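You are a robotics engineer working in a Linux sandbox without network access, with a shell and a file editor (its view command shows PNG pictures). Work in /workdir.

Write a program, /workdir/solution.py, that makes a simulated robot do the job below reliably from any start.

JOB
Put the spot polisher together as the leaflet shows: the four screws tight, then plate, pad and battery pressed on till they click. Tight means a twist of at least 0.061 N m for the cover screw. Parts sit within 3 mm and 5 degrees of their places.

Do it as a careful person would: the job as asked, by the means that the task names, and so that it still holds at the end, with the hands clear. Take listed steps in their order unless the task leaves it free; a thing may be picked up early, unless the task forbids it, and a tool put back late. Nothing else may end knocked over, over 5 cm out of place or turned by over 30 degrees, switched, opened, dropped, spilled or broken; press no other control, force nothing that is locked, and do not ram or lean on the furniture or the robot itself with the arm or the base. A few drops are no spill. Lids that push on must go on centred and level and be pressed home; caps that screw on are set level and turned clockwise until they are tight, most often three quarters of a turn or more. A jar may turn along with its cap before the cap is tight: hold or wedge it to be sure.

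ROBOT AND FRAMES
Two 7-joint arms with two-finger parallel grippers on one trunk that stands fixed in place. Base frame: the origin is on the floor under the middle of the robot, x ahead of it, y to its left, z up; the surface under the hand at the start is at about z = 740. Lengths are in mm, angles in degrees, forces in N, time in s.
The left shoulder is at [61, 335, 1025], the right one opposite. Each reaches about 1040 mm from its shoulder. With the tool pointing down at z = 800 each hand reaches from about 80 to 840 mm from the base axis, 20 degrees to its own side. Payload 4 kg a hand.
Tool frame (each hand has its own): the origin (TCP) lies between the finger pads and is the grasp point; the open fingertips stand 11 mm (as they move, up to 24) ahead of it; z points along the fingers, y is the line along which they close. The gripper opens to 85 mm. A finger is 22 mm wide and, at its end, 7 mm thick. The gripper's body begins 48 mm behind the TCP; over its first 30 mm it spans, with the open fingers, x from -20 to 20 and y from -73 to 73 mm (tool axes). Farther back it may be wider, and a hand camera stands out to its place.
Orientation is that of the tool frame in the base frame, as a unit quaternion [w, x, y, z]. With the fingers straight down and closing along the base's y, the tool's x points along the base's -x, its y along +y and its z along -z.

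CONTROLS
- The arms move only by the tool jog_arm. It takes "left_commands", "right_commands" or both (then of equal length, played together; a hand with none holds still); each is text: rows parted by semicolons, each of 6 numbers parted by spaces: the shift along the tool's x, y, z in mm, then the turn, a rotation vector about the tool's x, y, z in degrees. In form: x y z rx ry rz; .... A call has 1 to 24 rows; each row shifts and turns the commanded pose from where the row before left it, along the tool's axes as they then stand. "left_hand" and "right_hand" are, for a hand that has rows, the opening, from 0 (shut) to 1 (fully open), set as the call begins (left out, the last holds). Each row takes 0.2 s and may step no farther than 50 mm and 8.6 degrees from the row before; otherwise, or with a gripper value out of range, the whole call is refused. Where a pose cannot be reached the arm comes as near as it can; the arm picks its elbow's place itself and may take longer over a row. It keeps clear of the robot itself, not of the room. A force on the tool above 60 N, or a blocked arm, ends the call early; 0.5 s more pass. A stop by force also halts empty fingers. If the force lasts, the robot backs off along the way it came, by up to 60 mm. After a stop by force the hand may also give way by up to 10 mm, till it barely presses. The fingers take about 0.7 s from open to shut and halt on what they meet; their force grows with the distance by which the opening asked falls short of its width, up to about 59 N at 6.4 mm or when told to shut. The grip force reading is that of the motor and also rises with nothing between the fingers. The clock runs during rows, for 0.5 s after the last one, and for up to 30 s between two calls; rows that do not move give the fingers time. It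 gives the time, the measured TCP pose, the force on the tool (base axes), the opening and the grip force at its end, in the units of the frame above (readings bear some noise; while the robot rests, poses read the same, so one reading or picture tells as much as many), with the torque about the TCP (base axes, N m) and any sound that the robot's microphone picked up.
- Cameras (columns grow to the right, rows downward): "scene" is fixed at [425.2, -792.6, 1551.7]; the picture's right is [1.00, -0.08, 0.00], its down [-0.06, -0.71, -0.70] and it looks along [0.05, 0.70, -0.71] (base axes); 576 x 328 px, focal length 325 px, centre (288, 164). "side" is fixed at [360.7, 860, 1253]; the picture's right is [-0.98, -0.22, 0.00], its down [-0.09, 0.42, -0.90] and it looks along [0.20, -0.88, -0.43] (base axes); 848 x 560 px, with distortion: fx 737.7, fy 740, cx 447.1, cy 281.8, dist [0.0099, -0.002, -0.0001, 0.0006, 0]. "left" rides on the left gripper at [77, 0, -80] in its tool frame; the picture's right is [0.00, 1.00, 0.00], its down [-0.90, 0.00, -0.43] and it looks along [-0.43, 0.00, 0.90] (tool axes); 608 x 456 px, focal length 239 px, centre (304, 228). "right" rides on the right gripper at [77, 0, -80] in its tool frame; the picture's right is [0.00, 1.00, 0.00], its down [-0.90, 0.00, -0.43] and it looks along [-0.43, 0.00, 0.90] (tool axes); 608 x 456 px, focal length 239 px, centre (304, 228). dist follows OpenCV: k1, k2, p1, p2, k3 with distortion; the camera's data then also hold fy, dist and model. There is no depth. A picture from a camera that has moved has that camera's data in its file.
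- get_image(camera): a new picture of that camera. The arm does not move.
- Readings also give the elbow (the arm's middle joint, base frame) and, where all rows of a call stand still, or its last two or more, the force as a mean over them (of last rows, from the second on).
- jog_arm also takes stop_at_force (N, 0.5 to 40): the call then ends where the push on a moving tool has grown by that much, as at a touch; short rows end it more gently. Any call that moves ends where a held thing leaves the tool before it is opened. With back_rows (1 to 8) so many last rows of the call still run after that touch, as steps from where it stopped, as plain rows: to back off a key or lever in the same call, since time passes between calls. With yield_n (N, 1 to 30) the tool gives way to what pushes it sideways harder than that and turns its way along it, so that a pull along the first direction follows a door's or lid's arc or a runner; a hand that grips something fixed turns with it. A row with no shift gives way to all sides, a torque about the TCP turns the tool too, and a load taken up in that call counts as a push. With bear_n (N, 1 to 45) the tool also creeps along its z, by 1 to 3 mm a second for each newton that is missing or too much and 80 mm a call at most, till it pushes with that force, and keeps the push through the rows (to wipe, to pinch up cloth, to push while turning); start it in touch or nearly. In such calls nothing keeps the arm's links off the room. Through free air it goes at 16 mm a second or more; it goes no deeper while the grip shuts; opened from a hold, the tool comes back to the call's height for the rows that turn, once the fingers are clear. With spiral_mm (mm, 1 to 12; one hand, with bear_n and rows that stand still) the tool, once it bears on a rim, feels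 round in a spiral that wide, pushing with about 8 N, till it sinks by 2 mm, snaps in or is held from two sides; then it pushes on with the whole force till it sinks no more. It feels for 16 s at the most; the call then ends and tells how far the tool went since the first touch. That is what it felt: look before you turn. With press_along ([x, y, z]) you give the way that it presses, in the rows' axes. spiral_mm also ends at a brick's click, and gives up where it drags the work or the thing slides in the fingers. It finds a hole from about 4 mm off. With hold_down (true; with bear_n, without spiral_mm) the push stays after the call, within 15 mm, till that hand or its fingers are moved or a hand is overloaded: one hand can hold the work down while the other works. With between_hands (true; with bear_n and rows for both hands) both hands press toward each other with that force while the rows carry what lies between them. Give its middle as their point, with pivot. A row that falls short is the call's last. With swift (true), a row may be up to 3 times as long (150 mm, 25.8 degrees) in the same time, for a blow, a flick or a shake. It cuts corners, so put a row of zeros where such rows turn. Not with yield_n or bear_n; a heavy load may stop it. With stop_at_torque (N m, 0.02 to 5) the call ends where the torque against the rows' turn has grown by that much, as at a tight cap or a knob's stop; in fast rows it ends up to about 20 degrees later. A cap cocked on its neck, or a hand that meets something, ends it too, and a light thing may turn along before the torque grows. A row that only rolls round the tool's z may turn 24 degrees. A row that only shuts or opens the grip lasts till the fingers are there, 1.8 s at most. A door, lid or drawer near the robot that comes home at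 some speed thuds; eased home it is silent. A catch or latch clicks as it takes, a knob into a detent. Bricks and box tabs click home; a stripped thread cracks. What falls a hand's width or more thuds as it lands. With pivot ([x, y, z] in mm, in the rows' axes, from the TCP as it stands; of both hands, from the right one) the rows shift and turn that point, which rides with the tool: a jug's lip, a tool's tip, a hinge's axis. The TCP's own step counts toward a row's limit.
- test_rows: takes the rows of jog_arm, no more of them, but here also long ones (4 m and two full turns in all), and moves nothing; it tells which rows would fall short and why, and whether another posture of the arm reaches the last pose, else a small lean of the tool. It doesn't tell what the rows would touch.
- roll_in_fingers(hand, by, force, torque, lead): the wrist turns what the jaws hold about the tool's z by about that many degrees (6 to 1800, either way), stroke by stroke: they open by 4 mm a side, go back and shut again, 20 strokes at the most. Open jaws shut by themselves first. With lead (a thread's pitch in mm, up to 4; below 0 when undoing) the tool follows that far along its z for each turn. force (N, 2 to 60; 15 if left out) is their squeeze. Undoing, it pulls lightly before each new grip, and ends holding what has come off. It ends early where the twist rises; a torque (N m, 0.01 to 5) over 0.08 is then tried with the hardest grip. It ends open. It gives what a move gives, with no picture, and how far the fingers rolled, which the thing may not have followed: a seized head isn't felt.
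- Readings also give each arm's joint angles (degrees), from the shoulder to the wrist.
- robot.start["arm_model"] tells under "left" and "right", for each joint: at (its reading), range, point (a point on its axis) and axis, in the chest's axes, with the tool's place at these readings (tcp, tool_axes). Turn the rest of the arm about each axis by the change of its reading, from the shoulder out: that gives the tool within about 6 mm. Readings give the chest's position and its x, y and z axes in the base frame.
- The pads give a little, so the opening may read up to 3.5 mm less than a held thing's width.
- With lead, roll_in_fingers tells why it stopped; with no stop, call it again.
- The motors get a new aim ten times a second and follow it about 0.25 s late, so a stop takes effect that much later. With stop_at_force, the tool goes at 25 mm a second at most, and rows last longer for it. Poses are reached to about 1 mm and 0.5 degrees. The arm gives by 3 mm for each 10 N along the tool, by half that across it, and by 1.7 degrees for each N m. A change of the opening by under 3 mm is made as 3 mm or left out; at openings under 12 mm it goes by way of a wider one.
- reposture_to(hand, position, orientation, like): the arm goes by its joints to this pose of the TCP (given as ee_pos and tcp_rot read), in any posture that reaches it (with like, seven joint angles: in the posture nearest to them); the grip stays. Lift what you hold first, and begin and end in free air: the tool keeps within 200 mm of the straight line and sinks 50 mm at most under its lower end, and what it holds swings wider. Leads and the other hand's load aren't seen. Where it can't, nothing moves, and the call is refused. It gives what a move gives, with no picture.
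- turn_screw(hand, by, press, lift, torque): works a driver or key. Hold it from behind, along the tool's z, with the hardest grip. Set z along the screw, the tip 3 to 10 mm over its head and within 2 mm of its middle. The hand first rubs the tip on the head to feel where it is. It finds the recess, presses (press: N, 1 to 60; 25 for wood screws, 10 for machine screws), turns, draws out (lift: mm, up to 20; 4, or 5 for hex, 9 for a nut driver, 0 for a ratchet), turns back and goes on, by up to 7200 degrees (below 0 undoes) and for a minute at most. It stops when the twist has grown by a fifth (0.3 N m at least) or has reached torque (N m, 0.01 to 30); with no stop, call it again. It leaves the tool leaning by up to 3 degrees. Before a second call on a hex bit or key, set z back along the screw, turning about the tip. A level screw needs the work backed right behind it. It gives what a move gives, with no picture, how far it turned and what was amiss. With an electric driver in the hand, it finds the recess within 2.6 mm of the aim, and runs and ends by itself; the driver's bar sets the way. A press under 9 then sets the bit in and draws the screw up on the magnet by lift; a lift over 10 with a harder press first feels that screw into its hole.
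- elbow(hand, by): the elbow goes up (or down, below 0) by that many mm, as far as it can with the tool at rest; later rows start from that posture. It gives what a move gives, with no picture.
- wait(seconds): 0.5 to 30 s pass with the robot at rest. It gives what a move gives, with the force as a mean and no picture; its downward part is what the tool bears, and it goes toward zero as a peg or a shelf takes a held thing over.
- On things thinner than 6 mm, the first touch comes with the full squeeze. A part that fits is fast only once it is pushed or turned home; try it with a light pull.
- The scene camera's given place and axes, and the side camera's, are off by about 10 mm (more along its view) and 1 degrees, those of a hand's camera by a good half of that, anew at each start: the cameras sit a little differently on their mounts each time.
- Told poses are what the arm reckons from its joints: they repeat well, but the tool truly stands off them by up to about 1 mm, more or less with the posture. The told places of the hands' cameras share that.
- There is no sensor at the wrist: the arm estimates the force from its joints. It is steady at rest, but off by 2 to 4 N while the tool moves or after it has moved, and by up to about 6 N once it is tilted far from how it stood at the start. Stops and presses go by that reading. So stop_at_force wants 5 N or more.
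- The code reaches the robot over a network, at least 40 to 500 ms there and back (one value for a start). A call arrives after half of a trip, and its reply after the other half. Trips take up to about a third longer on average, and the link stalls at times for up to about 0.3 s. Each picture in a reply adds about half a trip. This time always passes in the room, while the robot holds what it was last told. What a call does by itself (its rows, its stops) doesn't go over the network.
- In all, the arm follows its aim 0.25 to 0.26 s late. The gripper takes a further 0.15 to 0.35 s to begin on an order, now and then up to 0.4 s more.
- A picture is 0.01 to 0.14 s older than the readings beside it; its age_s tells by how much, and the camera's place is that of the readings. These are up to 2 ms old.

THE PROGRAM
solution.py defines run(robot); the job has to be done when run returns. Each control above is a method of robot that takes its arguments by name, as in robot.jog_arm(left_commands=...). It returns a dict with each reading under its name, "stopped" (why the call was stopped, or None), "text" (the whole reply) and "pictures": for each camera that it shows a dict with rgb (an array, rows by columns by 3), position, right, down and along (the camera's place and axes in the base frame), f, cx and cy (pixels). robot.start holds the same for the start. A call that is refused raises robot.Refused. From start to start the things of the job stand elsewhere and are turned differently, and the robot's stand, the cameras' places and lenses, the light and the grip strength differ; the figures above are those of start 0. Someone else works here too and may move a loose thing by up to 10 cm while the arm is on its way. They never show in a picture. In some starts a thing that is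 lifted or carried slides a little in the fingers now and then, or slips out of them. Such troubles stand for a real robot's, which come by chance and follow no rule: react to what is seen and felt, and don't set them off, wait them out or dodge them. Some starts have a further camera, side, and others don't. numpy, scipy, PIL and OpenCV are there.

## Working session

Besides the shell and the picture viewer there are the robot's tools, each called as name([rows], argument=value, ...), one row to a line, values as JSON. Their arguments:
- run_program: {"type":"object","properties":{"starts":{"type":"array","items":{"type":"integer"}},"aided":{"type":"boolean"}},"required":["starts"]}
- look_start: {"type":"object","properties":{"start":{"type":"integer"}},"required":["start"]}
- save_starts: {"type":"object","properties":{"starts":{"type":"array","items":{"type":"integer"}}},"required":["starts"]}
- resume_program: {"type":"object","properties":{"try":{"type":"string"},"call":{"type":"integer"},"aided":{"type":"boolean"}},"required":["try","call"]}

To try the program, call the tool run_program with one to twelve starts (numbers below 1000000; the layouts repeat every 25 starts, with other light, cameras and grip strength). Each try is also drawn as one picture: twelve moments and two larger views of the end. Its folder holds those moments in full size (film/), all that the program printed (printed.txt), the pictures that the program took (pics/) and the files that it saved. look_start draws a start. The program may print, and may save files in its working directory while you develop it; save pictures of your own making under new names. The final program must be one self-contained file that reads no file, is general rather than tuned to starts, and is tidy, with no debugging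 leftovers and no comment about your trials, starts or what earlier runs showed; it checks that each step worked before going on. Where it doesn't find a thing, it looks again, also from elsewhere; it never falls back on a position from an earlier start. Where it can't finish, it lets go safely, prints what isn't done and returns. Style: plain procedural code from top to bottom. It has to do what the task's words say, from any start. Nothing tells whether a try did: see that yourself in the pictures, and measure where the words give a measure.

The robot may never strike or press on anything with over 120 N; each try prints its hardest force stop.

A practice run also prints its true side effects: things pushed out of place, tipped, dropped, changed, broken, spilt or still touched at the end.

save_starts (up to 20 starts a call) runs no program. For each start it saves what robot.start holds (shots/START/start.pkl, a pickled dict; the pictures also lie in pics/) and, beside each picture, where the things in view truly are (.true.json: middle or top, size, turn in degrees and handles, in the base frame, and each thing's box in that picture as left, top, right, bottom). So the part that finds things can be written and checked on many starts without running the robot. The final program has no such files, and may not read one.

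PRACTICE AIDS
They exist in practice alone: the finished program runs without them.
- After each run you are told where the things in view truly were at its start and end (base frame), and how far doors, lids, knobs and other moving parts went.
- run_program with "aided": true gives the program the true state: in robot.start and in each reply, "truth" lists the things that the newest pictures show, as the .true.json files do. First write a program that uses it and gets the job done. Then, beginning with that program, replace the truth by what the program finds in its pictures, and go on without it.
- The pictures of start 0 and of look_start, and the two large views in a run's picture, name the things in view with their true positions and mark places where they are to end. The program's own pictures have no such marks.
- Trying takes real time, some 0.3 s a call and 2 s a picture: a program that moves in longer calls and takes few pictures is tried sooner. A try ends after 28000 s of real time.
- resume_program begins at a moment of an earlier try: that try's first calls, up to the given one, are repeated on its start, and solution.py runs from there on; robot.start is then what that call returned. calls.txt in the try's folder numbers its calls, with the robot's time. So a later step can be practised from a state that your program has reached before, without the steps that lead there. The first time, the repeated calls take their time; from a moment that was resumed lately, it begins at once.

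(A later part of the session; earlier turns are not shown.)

```bash
cd /workdir && cat src/10_head.py src/15_shapes.py src/20_arm.py
```

```text
"""Assembles the spot polisher. Lengths are in mm, angles in degrees, poses are 4 x 4 matrices."""
import functools
import itertools

import cv2
import numpy as np
from scipy.spatial.transform import Rotation

HANDS = ("left", "right")
SIDE = {"left": 1, "right": -1}
UP = np.array([0.0, 0.0, 1.0])
DOWN = np.diag([-1.0, 1.0, -1.0, 1.0])
S = {}


class Trouble(Exception):
    """A step did not work out, but may be tried again."""


class Lost(Exception):
    """The job cannot go on."""


# ---------------------------------------------------------------- poses

def shift(x=0.0, y=0.0, z=0.0):
    T = np.eye(4)
    T[:3, 3] = x, y, z
    return T


def turn(x=0.0, y=0.0, z=0.0):
    T = np.eye(4)
    T[:3, :3] = cv2.Rodrigues(np.radians([x, y, z], dtype=float))[0]
    return T


def nudge(step):
    return shift(*step[:3]) @ turn(*step[3:])


def inv(T):
    out = np.eye(4)
    out[:3, :3] = T[:3, :3].T
    out[:3, 3] = -T[:3, :3].T @ T[:3, 3]
    return out


def carry(T, points):
    return np.asarray(points, float) @ T[:3, :3].T + T[:3, 3]


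def rotvec(T):
    return Rotation.from_matrix(T[:3, :3]).as_rotvec(degrees=True)


def norm(v):
    return np.sqrt(np.sum(np.square(v), axis=-1))


def unit(v):
    return v / (norm(v)[..., None] + 1e-9)


def wrap(angle, period=360.0):
    return (angle + period / 2) % period - period / 2


def heading(v):
    return np.degrees(np.arctan2(v[1], v[0]))


def angle_between(a, b):
    return np.degrees(np.arccos(np.clip(unit(a) @ unit(b), -1, 1)))


def swing(a, b):
    """The shortest turn that takes direction a to direction b."""
    return turn(*(unit(np.cross(a, b)) * angle_between(a, b)))


def apart(A, B):
    return norm(A[:3, 3] - B[:3, 3]), norm(rotvec(inv(A) @ B))


def tool_pose(place, yaw, lean=0.0):
    """Fingers down, camera on the side that yaw names, fingers leaning toward that side by lean."""
    return shift(*place) @ turn(z=yaw) @ turn(y=-lean) @ turn(z=180) @ DOWN


# ---------------------------------------------------------------- shapes

PAINTS = {  # log red/green, log blue/green and log brightness against the table, and the spread of the last
    "steel": (0.0, 0.01, -0.3, 0.7), "black": (0.0, 0.0, -1.6, 0.95), "paper": (0.02, -0.04, 0.0, 0.3),
    "red": (0.42, 0.02, -0.5, 0.6), "blue": (-0.06, 0.33, -0.4, 0.6), "yellow": (0.15, -0.65, -0.5, 0.55),
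    "brass": (0.16, -0.5, -0.45, 0.55), "orange": (0.53, -0.7, -0.55, 0.45), "purple": (0.25, 0.21, -0.85, 0.7),
    "beige": (0.05, -0.12, -0.2, 0.4), "wood": (0.2, -0.31, -0.4, 0.4)}


def box(paint, low, high, hx, hy, x=0.0, y=0.0, corner=0.5, rough=False, step=2.0):
    """An upright prism. A rough one only stands in for a shape whose edges lie elsewhere."""
    return dict(paint=list(PAINTS).index(paint), low=low, high=high, half=np.array([hx, hy]), middle=np.array([x, y]),
                corner=corner, rough=rough, step=step, hole=False)


def disc(paint, low, high, radius, x=0.0, y=0.0, **options):
    return box(paint, low, high, radius, radius, x, y, radius, **options)


def hole(prism):
    """Cuts the prism out, and all above it; one that begins at height 0 goes right through."""
    return dict(prism, hole=True)


def prism_gap(prism, x, y, z):
    (hx, hy), corner = prism["half"].tolist(), prism["corner"]
    u = np.abs(x - float(prism["middle"][0])) - (hx - corner)
    v = np.abs(y - float(prism["middle"][1])) - (hy - corner)
    side = np.sqrt(np.maximum(u, 0) ** 2 + np.maximum(v, 0) ** 2) + np.minimum(np.maximum(u, v), 0) - corner
    if prism["hole"] and prism["low"] == 0:
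        return side
    lid = prism["low"] - z if prism["hole"] else np.maximum(prism["low"] - z, z - prism["high"])
    return np.sqrt(np.maximum(side, 0) ** 2 + np.maximum(lid, 0) ** 2) + np.minimum(np.maximum(side, lid), 0)


def solid_gap(prisms, points):
    """Signed distance of the points from the solid."""
    x, y, z = np.ascontiguousarray(points.T, dtype=np.float32)
    gaps = np.full(len(points), 1e3, np.float32)
    for prism in prisms:
        own = prism_gap(prism, x, y, z)
        gaps = np.maximum(gaps, -own) if prism["hole"] else np.minimum(gaps, own)
    return gaps


def owner(prisms, points):
    """The last prism on whose surface each point lies, or -1 off the solid's surface."""
    touched = np.array([np.abs(prism_gap(prism, *points.T)) < 0.1 for prism in prisms])
    last = len(prisms) - 1 - np.argmax(touched[::-1], axis=0)
    return np.where(np.abs(solid_gap(prisms, points)) < 0.1, last, -1)


def extreme(prism, normals):
    """The points of a prism's outline that lie farthest along the normals."""
    return prism["middle"] + np.sign(normals) * (prism["half"] - prism["corner"]) + prism["corner"] * normals


def outline(prism):
    """Evenly spaced points round a prism, and their tangents."""
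    angles = np.radians(np.arange(2.5, 363, 5))
    loop = extreme(prism, np.c_[np.cos(angles), np.sin(angles)])
    length = np.r_[0, np.cumsum(norm(np.diff(loop, axis=0)))]
    marks = np.linspace(0, length[-1], max(16, int(length[-1] / prism["step"])), endpoint=False)
    here, ahead, behind = (np.stack([np.interp((marks + lead) % length[-1], length, c) for c in loop.T], axis=1)
                           for lead in (0, 0.3, -0.3))
    return here, unit(ahead - behind)


def lift(points, z):
    return np.c_[points, np.full(len(points), z)]


def levels(low, high, step):
    return np.linspace(low, high, int((high - low) / step) + 2)


def build(prisms, cues=(), turns=24, lies=(0,), **facts):
    """A shape: its prisms, points on its skin and on its creases, and what else is known of it."""
    skin, creases = [], [np.zeros((0, 6))]
    for prism in prisms:
        loop, tangents = outline(prism)
        grid = np.stack(np.meshgrid(*(levels(m - h, m + h, prism["step"])
                                      for m, h in zip(prism["middle"], prism["half"]))), axis=-1).reshape(-1, 2)
        grid = grid[prism_gap(prism, *grid.T, prism["low"]) < 0.01]
        skin += [lift(loop, z) for z in levels(prism["low"], prism["high"], prism["step"])]
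        for z in prism["low"], prism["high"]:
            skin.append(lift(grid, z))
            if not prism["rough"]:
                creases.append(np.c_[lift(loop, z), lift(tangents, 0)])
    skin, creases = np.vstack(skin), np.vstack(creases)
    owners = owner(prisms, skin)
    skin, owners = skin[owners >= 0], owners[owners >= 0]
    paints = np.array([prism["paint"] for prism in prisms] + [-1])
    across = 0.5 * np.cross(creases[:, 3:], UP)
    outer, here, inner = (paints[owner(prisms, creases[:, :3] + k * across)] for k in (1, 0, -1))
    low, high = skin.min(axis=0), skin.max(axis=0)
    return dict(facts, cues=cues, turns=turns, lies=lies, prisms=prisms, skin=skin, owners=owners, paints=paints[owners], middle=(low + high) / 2,
                size=high - low, creases=creases[(here >= 0) & ((outer != inner) | (outer < 0))],
                bounds=box("steel", low[2], high[2], *(high - low)[:2] / 2, *(high + low)[:2] / 2))


def gap(thing, points, near=12.0):
    """Signed distance of the points from a thing; beyond near it is only a lower bound."""
    local = carry(inv(thing["pose"]), points)
    gaps = solid_gap([thing["shape"]["bounds"]], local)
    close = gaps < near
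    if close.any():
        gaps[close] = solid_gap(thing["shape"]["prisms"], local[close])
    return gaps


def hidden(points, eye, things):
    """Which points the things hide from the eye."""
    blocked = np.zeros(len(points), bool)
    for thing in things:
        shape, T = thing["shape"], inv(thing["pose"])
        starts, rays = carry(T, points), carry(T, eye) - carry(T, points)
        ways = unit(rays) + 1e-9
        walls = (shape["middle"] + np.array([-0.5, 0.5])[:, None, None] * shape["size"] - starts) / ways
        enter, leave = np.maximum(walls.min(axis=0).max(axis=1), 1), np.minimum(walls.max(axis=0).min(axis=1), norm(rays) - 45)
        crossing = np.flatnonzero((enter < leave) & ~blocked)
        if len(crossing):
            shares = np.linspace(enter[crossing], leave[crossing], 30).T
            probes = starts[crossing, None] + shares[..., None] * ways[crossing, None]
            blocked[crossing] = (solid_gap(shape["prisms"], probes.reshape(-1, 3)).reshape(-1, 30) < -0.25).any(axis=1)
    return blocked


def edges(shape, eye):
    """Points and tangents of a shape's creases and of the sides that the eye sees edge-on."""
    found = [shape["creases"]]
    for prism in shape["prisms"]:
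        if prism["hole"] or prism["rough"] or prism_gap(prism, eye[0], eye[1], prism["low"]) < 3:
            continue
        for sign in 1, -1:
            place = prism["middle"]
            for _ in range(3):
                place = extreme(prism, sign * unit(np.array([eye[1] - place[1], place[0] - eye[0]])))
            found.append([[*place, z, 0, 0, 1] for z in levels(prism["low"], prism["high"], prism["step"])])
    found = np.vstack(found)
    return found[np.abs(solid_gap(shape["prisms"], found[:, :3])) < 0.1]


def tip_reach(width):
    """How far the fingertips stand ahead of the TCP at an opening."""
    return float(np.sqrt(57.15 ** 2 - (width / 2 - 5.87) ** 2) - 32.84)


@functools.lru_cache(None)
def gripper(width):
    h, tip = width / 2, tip_reach(width)
    prisms = [box("black", -95, -48, 20, 62 + width / 8, rough=True, step=8), disc("black", -128, -78, 39, rough=True, step=9),
              box("black", -120, -79, 13, 16, -40, rough=True, step=8), box("black", -125, -78, 20, 17, 82, rough=True, step=8),
              box("black", -175, -126, 66, 46, 19, rough=True, step=12), disc("black", -370, -175, 50, rough=True, step=18)]
    for side in 1, -1:
        prisms += [box("black", -50, tip - 37.5, 15, 16, 0, side * (h + 16), rough=True, step=6),
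                   box("black", tip - 37.5, tip - 14, 8, 3, 0, side * (h + 10), rough=True, step=3.5),
                   box("black", tip - 14, tip - 7, 6, 1.5, 0, side * (h + 8.5), rough=True, step=3.5),
                   box("black", tip - 37.5, tip - 1.5, 11, 3.5, 0, side * (h + 3.5), rough=True, step=3.5),
                   box("black", tip - 1.5, tip, 9.5, 3.5, 0, side * (h + 3.5), rough=True, step=3.5)]
    return build(prisms)


def fingers(tool, width):
    """The two finger pads as the camera sees them, with their rounded ends."""
    half = width / 2 + 0.25
    pads = [box("black", z, z + 7, 11, 18.75, 0, tip_reach(width) - 18.75, corner=3.4, step=1.5) for z in (half, -half - 7)]
    return dict(shape=build(pads), pose=tool @ turn(x=90))


def bearing(colour, radius, height, band, bore):
    return [disc("steel", 0, height, radius), disc(colour, 0, height, band[1]), disc("steel", 0, height, band[0]),
            hole(disc("steel", 0, height, bore))]


def corners(x, y):
    return [(x, y), (-x, y), (-x, -y), (x, -y)]


def grip(width, low, high, heights, spins=range(0, 360, 15), offset=0.0):
    """Where the fingers may close: on a stretch of the part's height, from the given sides."""
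    return dict(width=width, low=low, high=high, heights=heights, spins=list(spins), offset=offset)


SCREW_PLACES = corners(27, 27)
SHAPES = {
    "body": build(
        [box("black", 0, 4, 50, 162, y=-107, corner=3), box("purple", 4, 64, 30, 44, y=-81, rough=True),
         box("black", 4, 58, 25, 31, y=-155, rough=True), box("steel", 4, 22, 42, 6, y=-108, rough=True),
         box("purple", 8, 56, 31, 35, y=-220, corner=6), hole(box("black", 36, 56, 9.3, 13.3, y=-220)),
         box("steel", 8, 66, 38, 38, corner=6), hole(box("steel", 63, 66, 34.4, 34.4, corner=3)), hole(disc("steel", 49, 63, 24)),
         hole(disc("steel", 42, 49, 9.8)), *(hole(disc("black", 45, 63, 2.6, *at)) for at in SCREW_PLACES)],
        ["purple"], turns=1),
    "key stand": build(
        [box("wood", 0, 11, 48, 85, corner=3), disc("wood", 11, 40, 8, 25, -45), disc("black", 40, 95, 2.2, 25, -45),
         box("red", 95, 110, 7.5, 39.5, 25, -45, corner=4), *(hole(disc("black", 0, 11, 2.7, -25, y)) for y in (-60, -20, 20, 60))],
        ["wood"], turns=1),
    "block": build(
        [box("wood", 0, 22, 36, 85, corner=3), hole(disc("black", 3, 22, 4.3, y=45)), hole(box("wood", 3, 22, 9.6, 13.6, y=-35))],
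        ["wood"], turns=1),
    "leaflet": build([box("paper", 0, 300, 1.5, 210, step=3)], ["paper"], turns=1, lies=[30], printed=True),
    "red bearing": build(
        bearing("red", 9.4, 11.8, (5.5, 8.3), 4.2), ["red"], reversible=True,
        seat=shift(z=42), drops=[2, 3.5], grips=[grip(19, 0, 11.5, [7.5])]),
    "spindle": build(
        [disc("steel", 0, 9, 3.9), disc("steel", 9, 16, 21.4), disc("steel", 16, 79, 4.9)], ["steel"], lies=[0, 30, 105],
        seat=shift(z=45), grips=[grip(10, 17, 78, [45, 65])]),
    "cover": build(
        [box("steel", 0, 6, 33.5, 33.5, corner=3), disc("steel", 6, 8.5, 23.5), disc("steel", 8.5, 21.3, 15.4),
         hole(disc("steel", 15, 21.3, 11.6)), hole(disc("steel", 0, 15, 5.7)), *(hole(disc("steel", 0, 6, 2.7, *at)) for at in SCREW_PLACES)],
        ["steel"], turns=4, seat=shift(z=63), grips=[grip(31, 9, 21, [15]), grip(67, 0, 6, [3], range(0, 360, 90))]),
    "screw": build(
        [disc("black", 0, 18, 2.4, step=1.2), disc("black", 18, 23, 4.1, step=1.2)], ["black"], lies=[84, 84, 0],
        seat=shift(z=56), places=SCREW_PLACES, thread=5, drops=[4, 6], grips=[grip(8.5, 18, 23, [20.5]), grip(5, 1, 5, [3])]),
    "blue bearing": build(
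        bearing("blue", 10.9, 13.8, (6.6, 9.5), 5.2), ["blue"], reversible=True,
        seat=shift(z=78), drops=[1.5, 3], grips=[grip(22, 0, 13.5, [8.5])]),
    "spacer": build(
        [disc("steel", 0, 9, 8.9), hole(disc("steel", 0, 9, 5.2))], ["steel"], reversible=True,
        seat=shift(z=92), grips=[grip(18, 0, 9, [4.5])]),
    "counterweight": build(
        [disc("brass", 0, 11.8, 19.8), hole(box("brass", 0, 11.8, 16, 24, -8)), disc("brass", 0, 11.8, 10.8), hole(disc("brass", 0, 11.8, 5.4))],
        ["brass"], turns=1, reversible=True, seat=shift(z=101) @ turn(z=-90),
        grips=[grip(31, 0, 11.8, [6], range(-120, -59, 15), 4.5), grip(31, 0, 11.8, [6], range(60, 121, 15), -4.5)]),
    "shroud": build(
        [disc("purple", 0, 42, 27.9), hole(disc("purple", 0, 42, 24))], ["purple"], reversible=True,
        seat=shift(z=69), grips=[grip(56, 0, 42, [28])]),
    "plate": build(
        [disc("black", 0, 13.5, 10), disc("yellow", 13.5, 22.5, 24.7), disc("black", 22.5, 23.7, 23.1), disc("black", 23.7, 31, 2.7)],
        ["yellow"], seat=shift(z=114), click=1, press=(13, 23.7), grips=[grip(50, 13.5, 22.5, [18]), grip(5.6, 24, 31, [28])]),
    "pad": build(
        [disc("steel", 0, 4, 27.7), disc("orange", 4, 21.6, 27.9), hole(disc("black", 0, 21.6, 4.4))],
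        ["orange"], seat=shift(z=137), click=2, press=(0, 21.6), soft=32, grips=[grip(56, 0, 21.6, [11])]),
    "battery": build(
        [box("black", 0, 19.5, 9, 13), box("purple", 19.5, 31.5, 25.3, 33.2, corner=2), box("beige", 31.5, 57.6, 25.3, 33.2, corner=3),
         box("beige", 57.6, 59, 23.5, 31.5, corner=3, rough=True)],
        ["purple", "beige"], turns=2, seat=shift(0, -220, 39), click=12, tippy=True, press=(0, 59),
        grips=[grip(51, 20, 57, [44], (90, 270)), grip(66.5, 20, 57, [44], (0, 180))]),
}


# ---------------------------------------------------------------- arms

def posture(hand, T):
    """Shoulder-to-wrist distance, forearm roll, wrist bend and hand roll with the elbow up."""
    z = T[:3, 2]
    span = T[:3, 3] - 309.5 * z - S["shoulder"][hand]
    reach = norm(span)
    along = min((reach ** 2 + 420.8 ** 2 - 314.3 ** 2) / (2 * reach), 420.0)
    hinge = unit(np.cross(UP, span))
    elbow = (along * span + np.sqrt(420.8 ** 2 - along ** 2) * np.cross(span, hinge)) / reach
    forearm = unit(span - elbow)
    bend_axis = unit(np.cross(forearm, z))
    roll = heading([bend_axis @ -T[:3, 1], bend_axis @ -T[:3, 0]])
    return reach, angle_between(hinge, bend_axis), angle_between(forearm, z), roll


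def strain(hand, T):
    """How awkward a pose is for an arm; infinite where it is out of reach."""
    reach, forearm_roll, bend, roll = posture(hand, T)
    wrist = T[:3, 3] - 309.5 * T[:3, 2]
    if not (330 < reach < 724 and forearm_roll < 100 and 22 < bend < 111 and wrist[0] > 230):
        return np.inf
    return (roll / 150) ** 4 + (forearm_roll / 100) ** 2 + max(0, reach - 680) / 60


def call(name, **args):
    try:
        reply = getattr(S["robot"], name)(**args)
    except S["robot"].Refused as refusal:
        raise Trouble("a move was refused: %s" % refusal)
    S["reading"].update({k: v for k, v in reply.items() if k.startswith(HANDS)})
    S["clicked"] |= "snap" in str(reply.get("heard"))
    return reply


def where(hand):
    w, x, y, z = S["reading"][hand + "_tcp_rot"]
    T = shift(*S["offset"][hand] + S["reading"][hand + "_ee_pos"])
    T[:3, :3] = Rotation.from_quat([x, y, z, w]).as_matrix()
    return T


def opening(hand):
    return S["reading"][hand + "_grip_width"]


def jog(hand, poses, width=None, **options):
    """Plays the poses as rows. Gives the last reply; it is marked as stopped if the arm fell short."""
    for first in range(0, len(poses), 24):
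        stops = [S["aim"][hand], *poses[first:first + 24]]
        steps = [inv(A) @ B for A, B in zip(stops, stops[1:])]
        args = {hand + "_commands": "; ".join(" ".join("%.3f" % v for v in (*T[:3, 3], *rotvec(T))) for T in steps), **options}
        if width is not None and first == 0:
            args[hand + "_hand"] = float(np.clip(width / 85, 0, 1))
        reply = call("jog_arm", **args)
        S["aim"][hand] = stops[-1]
        if reply["stopped"] or "out of reach" in reply["text"]:
            S["aim"][hand] = where(hand)
            return dict(reply, stopped=reply["stopped"] or "out of reach")
    return reply


def stay(hand, width=None, rows=1, **options):
    return jog(hand, [S["aim"][hand]] * rows, width, **options)


def resync(hand, T):
    """In free air, brings the reckoned aim back to the pose at which the tool is found."""
    off, twist = apart(T, S["aim"][hand])
    aim = T.copy() if twist > 0.4 else S["aim"][hand].copy()
    aim[:3, 3] = T[:3, 3] if off > 1 else (T[:3, 3] + S["aim"][hand][:3, 3]) / 2
    S["aim"][hand] = aim


def between(A, B, stride=45.0, extra=0.0):
    """Poses along the straight way from A to B; extra adds whole turns about the vertical."""
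    leans = [rotvec(swing(-UP, T[:3, 2])) for T in (A, B)]
    yaws = [heading((turn(*-lean) @ T)[:3, 0]) for lean, T in zip(leans, (A, B))]
    spin = wrap(yaws[1] - yaws[0]) + extra
    count = int(max(norm(B[:3, 3] - A[:3, 3]) / stride, np.hypot(norm(leans[1] - leans[0]), spin) / 7.5)) + 1
    return [turn(*(leans[0] + t * (leans[1] - leans[0]))) @ turn(z=yaws[0] + t * spin + 180) @ DOWN
            + shift(*(A[:3, 3] + t * (B[:3, 3] - A[:3, 3]))) - np.eye(4)
            for t in np.arange(1, count + 1) / count]


def way(hand, A, B, stride=45.0, roll=None):
    """The way from A to B on which the hand does not roll past its stop."""
    poses = between(A, B, stride)
    rolls = np.unwrap([posture(hand, A)[3] if roll is None else roll] + [posture(hand, T)[3] for T in poses], period=360)
    over = 360 * round((rolls[-1] - posture(hand, B)[3]) / 360)
    return between(A, B, stride, over) if over else poses


def hand_roll(hand):
    return SIDE[hand] * S["reading"][hand + "_joint angles"][6]


def move(hand, targets, stride=45.0, width=None, rests=0, **options):
    """Goes through the targets on straight ways, and rests there for some rows. Gives the reply."""
    stops = [S["aim"][hand], *targets]
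    poses = [T for A, B in zip(stops, stops[1:]) for T in between(A, B, stride)]
    return jog(hand, poses + poses[-1:] * rests, width, **options)
```

```bash
cd /workdir && cat src/30_sight.py src/40_survey.py
```

```text
# ---------------------------------------------------------------- pictures

def paint_table():
    """For each paint and each colour of a balanced picture: how well they agree, from 0 to 1."""
    r, g, b = np.log((np.indices((64, 64, 64)).reshape(3, -1) + 0.5) / 40 + 0.04)
    table = []
    for name, (red, blue, bright, spread) in PAINTS.items():
        tint = np.array([red, blue])
        seen = np.c_[r - g, b - g]
        share = np.clip(seen @ tint / (tint @ tint + 1e-6), *((0.35, 3) if name in ("red", "blue") else (0.6, 1.6)))
        slack = 0.022 + 0.11 * share * norm(tint) + 0.01 / np.exp(g)
        table.append(np.exp(-0.5 * ((norm(seen - share[:, None] * tint) / slack) ** 2 + (((r + g + b) / 3 - bright) / spread) ** 4)))
    return np.array(table, np.float32)


AGREEMENT = paint_table()
MOUNT = shift(77, 0, -80) @ turn(y=-25.5) @ turn(z=90)


def told_pose(picture):
    T = shift(*picture["position"])
    T[:3, :3] = Rotation.from_matrix(np.array([picture[k] for k in ("right", "down", "along")]).T).as_matrix()
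    return T


def develop(hand, picture, width):
    """A view: the picture, its balanced colours, and the distance to its edges for each of eight directions."""
    light = cv2.GaussianBlur(np.asarray(picture["rgb"], np.float32) ** 2, (0, 0), 0.7)
    samples = light[:340:4, ::4].reshape(-1, 3)
    light *= 160 ** 2 / np.median(samples[samples[:, 1] > np.percentile(samples[:, 1], 35)], axis=0)
    image = np.sqrt(light)
    code = np.clip(image / 4, 0, 63).astype(np.int32) @ np.array([4096, 64, 1], np.int32)
    dx, dy = cv2.Sobel(image, -1, 1, 0), cv2.Sobel(image, -1, 0, 1)
    grain = float(np.median(np.hypot(dx, dy).max(axis=2)))
    limit = 14 + 1.5 * grain
    lines = cv2.Canny(dx.astype(np.int16), dy.astype(np.int16), limit, 1.8 * limit, L2gradient=True) > 0
    doubled = cv2.GaussianBlur(np.dstack([(dx * dx - dy * dy).sum(axis=2), 2 * (dx * dy).sum(axis=2)]), (0, 0), 0.7)
    normal = np.degrees(np.arctan2(doubled[..., 1], doubled[..., 0])) / 2
    gaps = np.array([cv2.distanceTransform(np.uint8(~(lines & (np.abs(wrap(normal - 22.5 * k, 180)) < 24))), cv2.DIST_L2, 5)
                     for k in range(8)])
    told = shift(*S["offset"][hand] - S["bias"][hand]) @ told_pose(picture)
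    tool = told @ inv(MOUNT)
    return dict(hand=hand, width=width, pose=told, tool=tool, f=picture["f"], centre=np.array([picture["cx"], picture["cy"]]) - 0.5,
                imprints={}, light=light, code=code, lines=lines, gaps=np.uint8(np.minimum(gaps * 8, 255)), limit=limit / 8,
                gripper=dict(shape=gripper(round(width)), pose=tool))


def camera(view):
    return view["pose"] @ S["lens"][view["hand"]]["pose"]


def pixels(view, local):
    return view["centre"] + view["f"] * local[..., :2] / np.maximum(local[..., 2:], 5.0)


def project(view, points):
    return pixels(view, carry(inv(camera(view)), points))


def in_frame(view, uv, margin=3):
    return ((uv > margin) & (uv < np.array(view["code"].shape[::-1]) - 1 - margin)).all(axis=-1)


def imprint(view, thing):
    """A thing's depth and its edges in a view, at half the picture's size."""
    key = id(thing["shape"]), thing["pose"].tobytes(), camera(view).tobytes()
    if key not in view["imprints"]:
        shape, T = thing["shape"], inv(camera(view)) @ thing["pose"]
        view["imprints"][key] = []
        busy = np.array([prism["rough"] or "printed" in shape for prism in shape["prisms"]])[shape["owners"]]
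        for points in shape["skin"], np.r_[shape["skin"][busy], edges(shape, inv(T)[:3, 3])[:, :3]]:
            local = carry(T, points)
            uv = pixels(view, local)
            shown = in_frame(view, uv, 0) & (local[:, 2] > 30)
            view["imprints"][key].append((tuple(np.int16(uv[shown, ::-1] / 2 + 0.25).T), np.float32(local[shown, 2])))
    return view["imprints"][key]


def backdrop(view, things):
    """Notes in the view how deep the known things lie at each pixel, and which edges they account for."""
    rows, columns = view["code"].shape
    depth, fresh = np.full((rows // 2, columns // 2), 1e4, np.float32), np.ones((rows // 2, columns // 2), np.float32)
    for thing in things:
        np.minimum.at(depth, *imprint(view, thing)[0])
    depth = cv2.erode(depth, np.ones((3, 3)))
    farthest = cv2.dilate(depth, np.ones((3, 3)))
    for thing in things:
        at, depths = imprint(view, thing)[1]
        fresh[tuple(index[depths < farthest[at] + 7] for index in at)] = 0.3
    view["depth"], view["fresh"] = (cv2.resize(image, (columns, rows), interpolation=cv2.INTER_NEAREST)
                                    for image in (depth, cv2.erode(fresh, np.ones((3, 3)))))
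    shape = view["gripper"]["shape"]
    local = carry(inv(camera(view)) @ view["tool"], shape["skin"])
    for k in range(len(shape["prisms"])):
        own = local[(shape["owners"] == k) & (local[:, 2] > 35)]
        if len(own) > 2:
            hull = cv2.convexHull(np.int32(np.round(pixels(view, own))))
            cv2.fillConvexPoly(view["depth"], hull, 0.0)
            cv2.polylines(view["depth"], [hull], True, 0.0, 7)


# ---------------------------------------------------------------- fitting shapes to edges

def seen_edges(view, thing, others):
    """The edge points and tangents of a thing, in its own frame, that the view can show."""
    eye = camera(view)[:3, 3]
    found = edges(thing["shape"], carry(inv(thing["pose"]), eye))
    found = found[in_frame(view, project(view, carry(thing["pose"], found[:, :3])))]
    found = found[::len(found) // 700 + 1]
    if len(found):
        found = found[~hidden(carry(thing["pose"], found[:, :3]), eye, [thing, view["gripper"], *others])]
    return found


def trace(view, thing, found, reach):
    """For each edge point: how far off the picture's edge lies, how clear it is, and how a shift moves the point."""
    eye = camera(view)
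    local = carry(inv(eye) @ thing["pose"], found[:, :3])
    uv = pixels(view, local)
    along = unit(pixels(view, carry(inv(eye) @ thing["pose"], found[:, :3] + 0.1 * found[:, 3:])) - uv)
    across = np.c_[-along[:, 1], along[:, 0]]
    steps = np.arange(-reach - 1.0, reach + 1.01, 0.25)
    spots = np.float32(uv[:, None] + steps[:, None] * across[:, None])
    profile = sum(cv2.remap(view["light"], spots + np.float32(k * along[:, None]), None, cv2.INTER_LINEAR,
                            borderMode=cv2.BORDER_REPLICATE) for k in (-0.8, 0, 0.8)) / 3
    slope, contrast = (norm(p[:, 4:] - p[:, :-4]) / np.sqrt(3) for p in (profile, np.sqrt(profile)))
    steps = steps[2:-2]
    peaks = np.pad((slope[:, 1:-1] >= slope[:, :-2]) & (slope[:, 1:-1] >= slope[:, 2:]), ((0, 0), (1, 1)))
    clear = peaks * contrast / (contrast + 2 * view["limit"])
    best = np.argmax(clear * np.exp(-0.5 * (steps / reach) ** 2), axis=1)
    weights = (slope / 1000) ** 4 * np.exp(-0.5 * ((steps - steps[best][:, None]) / 0.6) ** 2)
    offsets = weights @ steps / (weights.sum(axis=1) + 1e-20)
    pull = np.c_[across, -(across * local[:, :2]).sum(axis=1) / local[:, 2]] * view["f"] / local[:, 2:]
    return offsets, clear[np.arange(len(best)), best], pull @ eye[:3, :3].T


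def clarity(views, thing, others):
    """How strong, on the whole, the pictures' edges are along those of a thing."""
    total, count = 0.0, 1e-6
    for view in views:
        found = seen_edges(view, thing, others)
        if len(found) > 5:
            off, clear, _ = trace(view, thing, found, 1.5)
            weight = max(norm(camera(view)[:3, 3] - middle(thing)), 120) ** -2
            total, count = total + weight * (clear / (1 + (off / 1.2) ** 4)).sum(), count + weight * len(found)
    return total / count


def middle(thing):
    return carry(thing["pose"], thing["shape"]["middle"])


def pivot(frame):
    """The axes in which a frame's spread is given: a held thing's grip, else base axes for things."""
    if "grip" in frame:
        return frame["grip"]
    return shift(*middle(frame)) if "shape" in frame else frame["pose"]


def adjust(sights, loose, others=(), reaches=(5, 3, 3, 2, 1.5, 1.5)):
    """Moves the loose frames, each within its spread, till the things lie on the edges in their views.

    sights holds (view, thing) pairs; loose holds (frame, spread) pairs, a frame being a thing, a view or a lens.
    """
    slots = {id(frame): slice(6 * k, 6 * k + 6) for k, (frame, _) in enumerate(loose)}
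    spreads = np.concatenate([spread for _, spread in loose]) + 1e-4
    moved = np.zeros(len(spreads))
    for stage, reach in enumerate(reaches):
        if stage % 3 == 0:
            traced = [(view, thing, seen_edges(view, thing, [t for t in others if t is not thing])) for view, thing in sights]
        rows, offsets, weights = [], [], []
        for view, thing, found in traced:
            if len(found) < 6:
                continue
            off, clear, pull = trace(view, thing, found, reach)
            points, row = carry(thing["pose"], found[:, :3]), np.zeros((len(found), len(spreads)))
            for frame, T, sign in (thing, pivot(thing), 1), (S["lens"][view["hand"]], camera(view), -1), (view, pivot(view), -1):
                if id(frame) in slots:
                    lever = np.radians(np.cross(points - T[:3, 3], pull))
                    row[:, slots[id(frame)]] = sign * np.c_[pull @ T[:3, :3], lever @ T[:3, :3]]
            rows.append(row)
            offsets.append(off)
            weights.append(clear ** 2 * min(1.0, 100 / len(found)))
        if not rows:
            return
        rows, offsets, weights = np.vstack(rows), np.concatenate(offsets), np.concatenate(weights)
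        step = np.zeros(len(spreads))
        for _ in range(4):
            trust = weights / (1 + ((offsets - rows @ step) / (0.35 * reach)) ** 2) * min(1.0, 2 / reach) ** 2
            step = np.linalg.solve((rows.T * trust) @ rows + np.diag(spreads ** -2),
                                   (rows.T * trust) @ offsets - moved / spreads ** 2)
        moved += step
        for frame, _ in loose:
            frame["pose"] = pivot(frame) @ nudge(step[slots[id(frame)]]) @ inv(pivot(frame)) @ frame["pose"]


# ---------------------------------------------------------------- searching for shapes

HEIGHTS = np.linspace(0.994, -0.994, 170)
DIRECTIONS = np.c_[np.cos(2.39996 * np.arange(170)), np.sin(2.39996 * np.arange(170)), HEIGHTS / np.sqrt(1 - HEIGHTS ** 2)]
DIRECTIONS = np.float32(unit(DIRECTIONS))
MARKS = 36
FLOOR = np.array([200.0, -700.0])


def some(rows, count, weights=None):
    return rows[S["rng"].choice(len(rows), count, len(rows) < count or weights is not None,
                                None if weights is None else weights / weights.sum())]


def evenly(rows, weights):
    return rows[np.searchsorted(np.cumsum(weights), (np.arange(MARKS) + 0.5) / MARKS * weights.sum())]


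def sketch(shape, direction):
    """As seen from a direction: some edge points, their neighbours along the edge, some skin points and their paints."""
    eye, thing = shape["middle"] + direction * (200 + shape["size"].max()), [dict(shape=shape, pose=np.eye(4))]
    lines = some(edges(shape, eye), 8 * MARKS)
    lines = lines[~hidden(lines[:, :3], eye, thing)]
    flat, ways = np.cross(lines[:, :3], direction), unit(np.cross(lines[:, 3:], direction))
    crowd = (norm(flat[:, None] - flat) < 1 + shape["size"].max() / 40).sum(axis=1) * np.sqrt(((ways @ ways.T) ** 8).sum(axis=1) + 1)
    lines = evenly(lines, 1 / crowd)
    spots = some(np.arange(len(shape["skin"])), 8 * MARKS)
    facing = np.maximum(solid_gap(shape["prisms"], shape["skin"][spots] + 0.5 * direction), 0)
    spots = evenly(spots, facing ** 2 * ~hidden(shape["skin"][spots], eye, thing) + 1e-9)
    return np.r_[lines[:, :3], shape["skin"][spots], lines[:, :3] + 0.5 * lines[:, 3:]], shape["paints"][spots]


def glance(views, shape, poses, slack):
    """How well each pose of a shape agrees with the views in edges and in colour; slack is in mm."""
    if "sketches" not in shape:
        shape["sketches"] = np.full((len(DIRECTIONS), 3 * MARKS, 3), np.nan, np.float32), np.zeros((len(DIRECTIONS), MARKS), int)
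    points, paints = shape["sketches"]
    sums, counts, cover = np.zeros((len(poses), 2)), np.zeros((len(poses), 2)), np.zeros(len(poses))
    for view in views:
        T = np.float32(inv(camera(view)) @ poses)
        middle = T[:, :3, :3] @ np.float32(shape["middle"]) + T[:, :3, 3]
        shown = np.flatnonzero(in_frame(view, pixels(view, middle), -shape["size"].max() / 2) & (middle[:, 2] > 30))
        T, scale = T[shown], view["f"] / middle[shown, 2:]
        picks = np.argmax(-(middle[shown, None] @ T[:, :3, :3])[:, 0] @ DIRECTIONS.T, axis=1)
        for k in np.unique(picks[np.isnan(points[picks, 0, 0])]):
            points[k], paints[k] = sketch(shape, DIRECTIONS[k])
        local = points[picks] @ T[:, :3, :3].transpose(0, 2, 1) + T[:, None, :3, 3]
        uv = pixels(view, local)
        along, uv = uv[:, 2 * MARKS:] - uv[:, :MARKS], uv[:, :2 * MARKS]
        inside = in_frame(view, uv)
        at = np.where(inside, np.int32(uv[..., 1] + 0.5) * view["code"].shape[1] + np.int32(uv[..., 0] + 0.5), 0)
        seen = inside & (view["depth"].ravel()[at] > local[:, :2 * MARKS, 2] - 9)
        cover[shown] += seen[:, :MARKS].mean(axis=1) * inside.mean(axis=1) ** 2 + shape.get("printed", 0)
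        seen = seen * np.minimum(scale, 2) / MARKS
        slant = np.int32(np.arctan2(along[..., 1], along[..., 0]) * (8 / np.pi) + 12.5) % 8
        misses = view["gaps"].reshape(8, -1)[slant, at[:, :MARKS]] / (8.8 + 8 * slack * scale)
        if shape.get("printed"):
            colours = view["gaps"].reshape(8, -1)[:, at[:, MARKS:]].min(axis=0) < 50
        else:
            colours = AGREEMENT[paints[picks], view["code"].ravel()[at[:, MARKS:]]]
            seen[:, MARKS:] *= np.where(paints[picks] > 1, 6, 1)
        marks = np.c_[view["fresh"].ravel()[at[:, :MARKS]] / (1 + misses ** 4), colours]
        sums[shown] += (marks * seen).reshape(-1, 2, MARKS).sum(axis=2)
        counts[shown] += seen.reshape(-1, 2, MARKS).sum(axis=2)
    lines, colours = (sums / (counts + 0.1)).T
    return lines * (0.25 + 0.75 * np.minimum(colours / 0.55, 1)) * np.minimum(cover / min(0.4 * len(views), 1.2), 1)


def merit(views, shape, pose):
    """The agreement of one pose, marked down where poses beside it agree as well."""
    aside = [shift(*(0.45 * shape["size"].max() * turn(z=angle)[:3, 0])) @ pose for angle in heading(pose[:3, 2]) + np.arange(0, 360, 45)]
    own, *others = glance(views, shape, np.array([pose, *aside]), 0.7)
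    return min(own, 2.5 * (own - max(others)))


def cells(points):
    return tuple(np.moveaxis(np.int32(np.clip((points[..., :2] - FLOOR) / 2, 0, (499, 699))), -1, 0))


def relief(things):
    """The height of the table and the things on it, in cells of 2 mm."""
    ground = np.full((500, 700), S["table"], np.float32)
    for thing in things:
        points = carry(thing["pose"], thing["shape"]["skin"])
        np.maximum.at(ground, cells(points), np.float32(points[:, 2]))
    return cv2.morphologyEx(ground, cv2.MORPH_CLOSE, np.ones((3, 3)))


def rest(shape, poses, ground):
    """Lets each pose down, or raises it, till the shape rests on the ground."""
    if "feet" not in shape:
        shape["feet"] = np.unique(shape["skin"][np.argmax(shape["skin"] @ DIRECTIONS.T, axis=0)], axis=0)
    feet = shape["feet"] @ poses[:, :3, :3].transpose(0, 2, 1) + poses[:, None, :3, 3]
    poses[:, 2, 3] += (ground[cells(feet)] - feet[..., 2]).max(axis=1)
    return poses


def guesses(views, shape, count, tumbled, region):
    """Poses that put a point of the shape on a pixel of its colour, with the middle inside the region."""
    found = []
    for cue in shape["cues"]:
        paint, rays = list(PAINTS).index(cue), []
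        for view in views:
            weights = AGREEMENT[paint, view["code"]] ** 2 * (view["depth"] > 0) * np.where(view["depth"] < 1e4, 0.3, 1)
            weights *= view["fresh"] ** 3
            if not any(PAINTS[cue][:2]) or cue == "paper":
                weights *= view["gaps"].min(axis=0) < 14
            v, u = np.nonzero(weights > 0.02)
            T = camera(view)
            ways = lift((np.c_[u, v] - view["centre"]) / view["f"], 1) @ T[:3, :3].T
            depth = np.minimum(view["depth"][v, u], (T[2, 3] - S["table"]) / np.maximum(-ways[:, 2], 0.05))
            spots = T[:3, 3] + ways * depth[:, None]
            inside = (np.abs(spots[:, :2] - region[0]) < region[1] + shape["size"].max()).all(axis=1)
            rays.append(np.c_[spots, ways / np.minimum(ways[:, 2:], -0.05), weights[v, u]][inside])
        rays = np.vstack(rays)
        if len(rays):
            rays = some(rays, count // len(shape["cues"]), rays[:, 6])
            attitudes = Rotation.random(len(rays), S["rng"]) if tumbled else Rotation.from_euler(
                "yz", np.c_[S["rng"].choice(shape["lies"], len(rays)), S["rng"].uniform(0, 360, len(rays))], degrees=True)
            poses = np.tile(np.eye(4), (len(rays), 1, 1))
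            poses[:, :3, :3] = attitudes.as_matrix()
            anchors = attitudes.apply(some(shape["skin"][shape["paints"] == paint], len(rays)))
            above = rest(shape, poses, np.zeros((500, 700)))[:, 2, 3] + anchors[:, 2]
            poses[:, :3, 3] = rays[:, :3] + rays[:, 3:6] * above[:, None] - anchors
            found.append(poses[(np.abs(poses[:, :2, :3] @ shape["middle"] + poses[:, :2, 3] - region[0]) < region[1]).all(axis=1)])
    return np.vstack(found) if found else np.zeros((0, 4, 4))


def shake(shape, poses, reach, tumbled):
    """The poses, each moved about by some reach."""
    sizes = reach * S["rng"].uniform(0.2, 1, (len(poses), 1))
    spins = S["rng"].normal(size=(len(poses), 3)) * sizes / (0.35 * shape["size"].max()) * (tumbled, tumbled, 1)
    out = poses.copy()
    out[:, :3, :3] = Rotation.from_rotvec(spins).as_matrix() @ poses[:, :3, :3]
    out[:, :3, 3] += (poses - out)[:, :3, :3] @ shape["middle"] + S["rng"].normal(size=(len(poses), 3)) * sizes
    return out


def search(views, shape, others, tumbled, region):
    """The few poses of a shape, resting on the table or on the other things, that agree best with the views."""
    ground = cv2.erode(relief(others), np.ones((3, 3)))
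    for view in views:
        backdrop(view, others)
    poses = guesses(views, shape, 12000 if tumbled else 3000, tumbled, region)
    if not len(poses):
        return []
    first = 2 + shape["size"].max() / 22
    for slack, keep in np.geomspace((first, 200 if tumbled else 70), (0.8, 14), 12 if tumbled else 7):
        poses = rest(shape, poses, ground)
        poses = poses[np.argsort(-glance(views, shape, poses, slack))]
        places = (poses[:, :2, :3] @ shape["middle"] + poses[:, :2, 3]) / (3 * first)
        kinds = np.c_[places, 1.5 * poses[:, :3, 2], poses[:, :2, 0] * (shape["turns"] < 5)]
        best = poses[np.sort(np.unique(np.round(kinds), axis=0, return_index=True)[1])[:int(keep)]]
        poses = np.vstack([best, shake(shape, np.repeat(best, 12, axis=0), slack, tumbled),
                           shake(shape, np.repeat(best[:8], 25, axis=0), slack, tumbled)])
    return sorted(best, key=lambda pose: -merit(views, shape, pose))[:3]


# ---------------------------------------------------------------- finding things

TABLE = np.array([640.0, 0.0]), np.array([320.0, 540.0])
FIXTURES = "body", "key stand", "block", "leaflet"
SCREWS = "screw 1", "screw 2", "screw 3", "screw 4"
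EASIEST_FIRST = ("pad", "shroud", "battery", "plate", "counterweight", "cover", "blue bearing", "red bearing", "spindle",
                 "spacer", *SCREWS)
GOOD, FAIR, POOR = 0.55, 0.45, 0.2


def shape_of(name):
    return SHAPES["screw" if name in SCREWS else name]


def tilt(thing):
    return angle_between(thing["pose"][:3, 2], UP)


def all_but(*names):
    return [thing for name, thing in S["things"].items() if name not in names]


def about_middle(thing, T):
    """The thing's pose after a turn T, given in base axes, about its middle."""
    return shift(*middle(thing)) @ T @ shift(*-middle(thing)) @ thing["pose"]


def settle(views, thing, others, spread=2.0):
    """Fits a thing finely. One that lies on the table in its usual way is held to that."""
    sights = [(view, thing) for view in views]
    adjust(sights, [(thing, spread * np.array([1, 1, 1, 2, 2, 2]))], others, (3, 2, 2, 1.5))
    if thing["shape"].get("reversible") and tilt(thing) > 90:
        thing["pose"] = thing["pose"] @ shift(z=thing["shape"]["size"][2]) @ turn(x=180)
    lie, axis = thing["shape"]["lies"][0], thing["pose"][:3, 2]
    flat = about_middle(thing, swing(axis, (turn(z=heading(axis)) @ turn(y=lie))[:3, 2]))
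    flat = rest(thing["shape"], flat[None], np.full((500, 700), S["table"]))[0]
    if abs(tilt(thing) - lie) < 4 + lie / 15 and middle(thing)[2] < carry(flat, thing["shape"]["middle"])[2] + 2:
        thing["pose"] = flat
        adjust(sights, [(thing, [1, 1, 0.3, 0, 0, 2])], others, (2, 1.5, 1.5))
    for view in views:
        backdrop(view, others)
    thing["merit"] = (merit(views, thing["shape"], thing["pose"]) + clarity(views, thing, others)) / 2
    return thing


def find(name, views, region, tumbled):
    """The likeliest place of a thing in a region, as far as the views show; None if nothing looks like it."""
    shape, others = shape_of(name), all_but(name)
    found = [settle(views, dict(shape=shape, pose=pose), others) for pose in search(views, shape, others, tumbled, region)]
    found = [thing for thing in found if (np.abs(middle(thing)[:2] - TABLE[0]) < TABLE[1]).all()
             and not any(twin["shape"] is shape and norm(middle(twin) - middle(thing)) < 6 for twin in others)]
    return max(found, key=lambda thing: thing["merit"], default=None)


def calibrate(views):
    """Finds how the cameras really sit, from the fingers and the polisher's body, and with that the fixed things."""
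    pads = []
    for hand in HANDS:
        own = [view for view in views if view["hand"] == hand]
        ideal = fingers(np.eye(4), own[0]["width"])
        still = [dict(view, pose=MOUNT, gripper=ideal, depth=np.full(view["code"].shape, 1e4), fresh=np.ones(view["code"].shape))
                 for view in own]
        best = np.zeros(3)
        for slack in 5, 2.5, 1.2:
            offsets = best + S["rng"].normal(size=(1000, 3)) * slack * (1.3, 1.3, 3)
            poses = np.array([MOUNT @ shift(*-offset) @ inv(MOUNT) @ ideal["pose"] for offset in offsets])
            best = offsets[np.argmax(glance(still, ideal["shape"], poses, slack))]
        S["lens"][hand]["pose"] = shift(*best)
        pads += [(view, ideal) for view in still]
    lenses = [(S["lens"][hand], [4, 4, 4, 1, 1, 1]) for hand in HANDS]
    adjust(pads, [(lens, [3, 3, 3, 0, 0, 1]) for lens, _ in lenses])
    for name in FIXTURES:
        found = [dict(shape=SHAPES[name], pose=pose) for _ in range(2)
                 for pose in search(views, SHAPES[name], all_but(), False, (TABLE[0], TABLE[1] + 190))]
        for thing in found:
            adjust([(view, thing) for view in views], [(thing, [9, 9, 3, 0.5, 0.5, 3])], all_but(), (9, 6, 4, 3, 2, 2))
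            thing["merit"] = glance(views, thing["shape"], thing["pose"][None], 2)[0]
        if not found:
            raise Trouble("the %s is not to be seen" % name)
        S["things"][name] = max(found, key=lambda thing: thing["merit"])
        if name != "leaflet":
            S["things"][name]["pose"] = shift(*S["things"][name]["pose"][:3, 3]) @ turn(z=heading(S["things"][name]["pose"][:3, 0]))
            adjust(pads + [(view, thing) for view in views for thing in all_but()],
                   lenses + [(thing, [5, 5, 5, 0, 0, 3]) for thing in all_but()] + [(view, [0.3] * 3 + [0.03] * 3) for view in views],
                   all_but(), (7, 5, 3, 2, 1.5, 1.5))
            S["table"] = S["things"]["body"]["pose"][2, 3]


def take_stock(views, names):
    """Finds loose parts anywhere on the table: first lying as they mostly do, then in any attitude."""
    for name in names:
        S["things"].pop(name, None)
    for attitudes, enough in ([False], GOOD), ([False, True], FAIR):
        for name in (name for name in names if name not in S["things"]):
            found = max(filter(None, (find(name, views, TABLE, tumbled) for tumbled in attitudes)), key=lambda t: t["merit"], default=None)
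            if found and found["merit"] > enough:
                S["things"][name] = found
```

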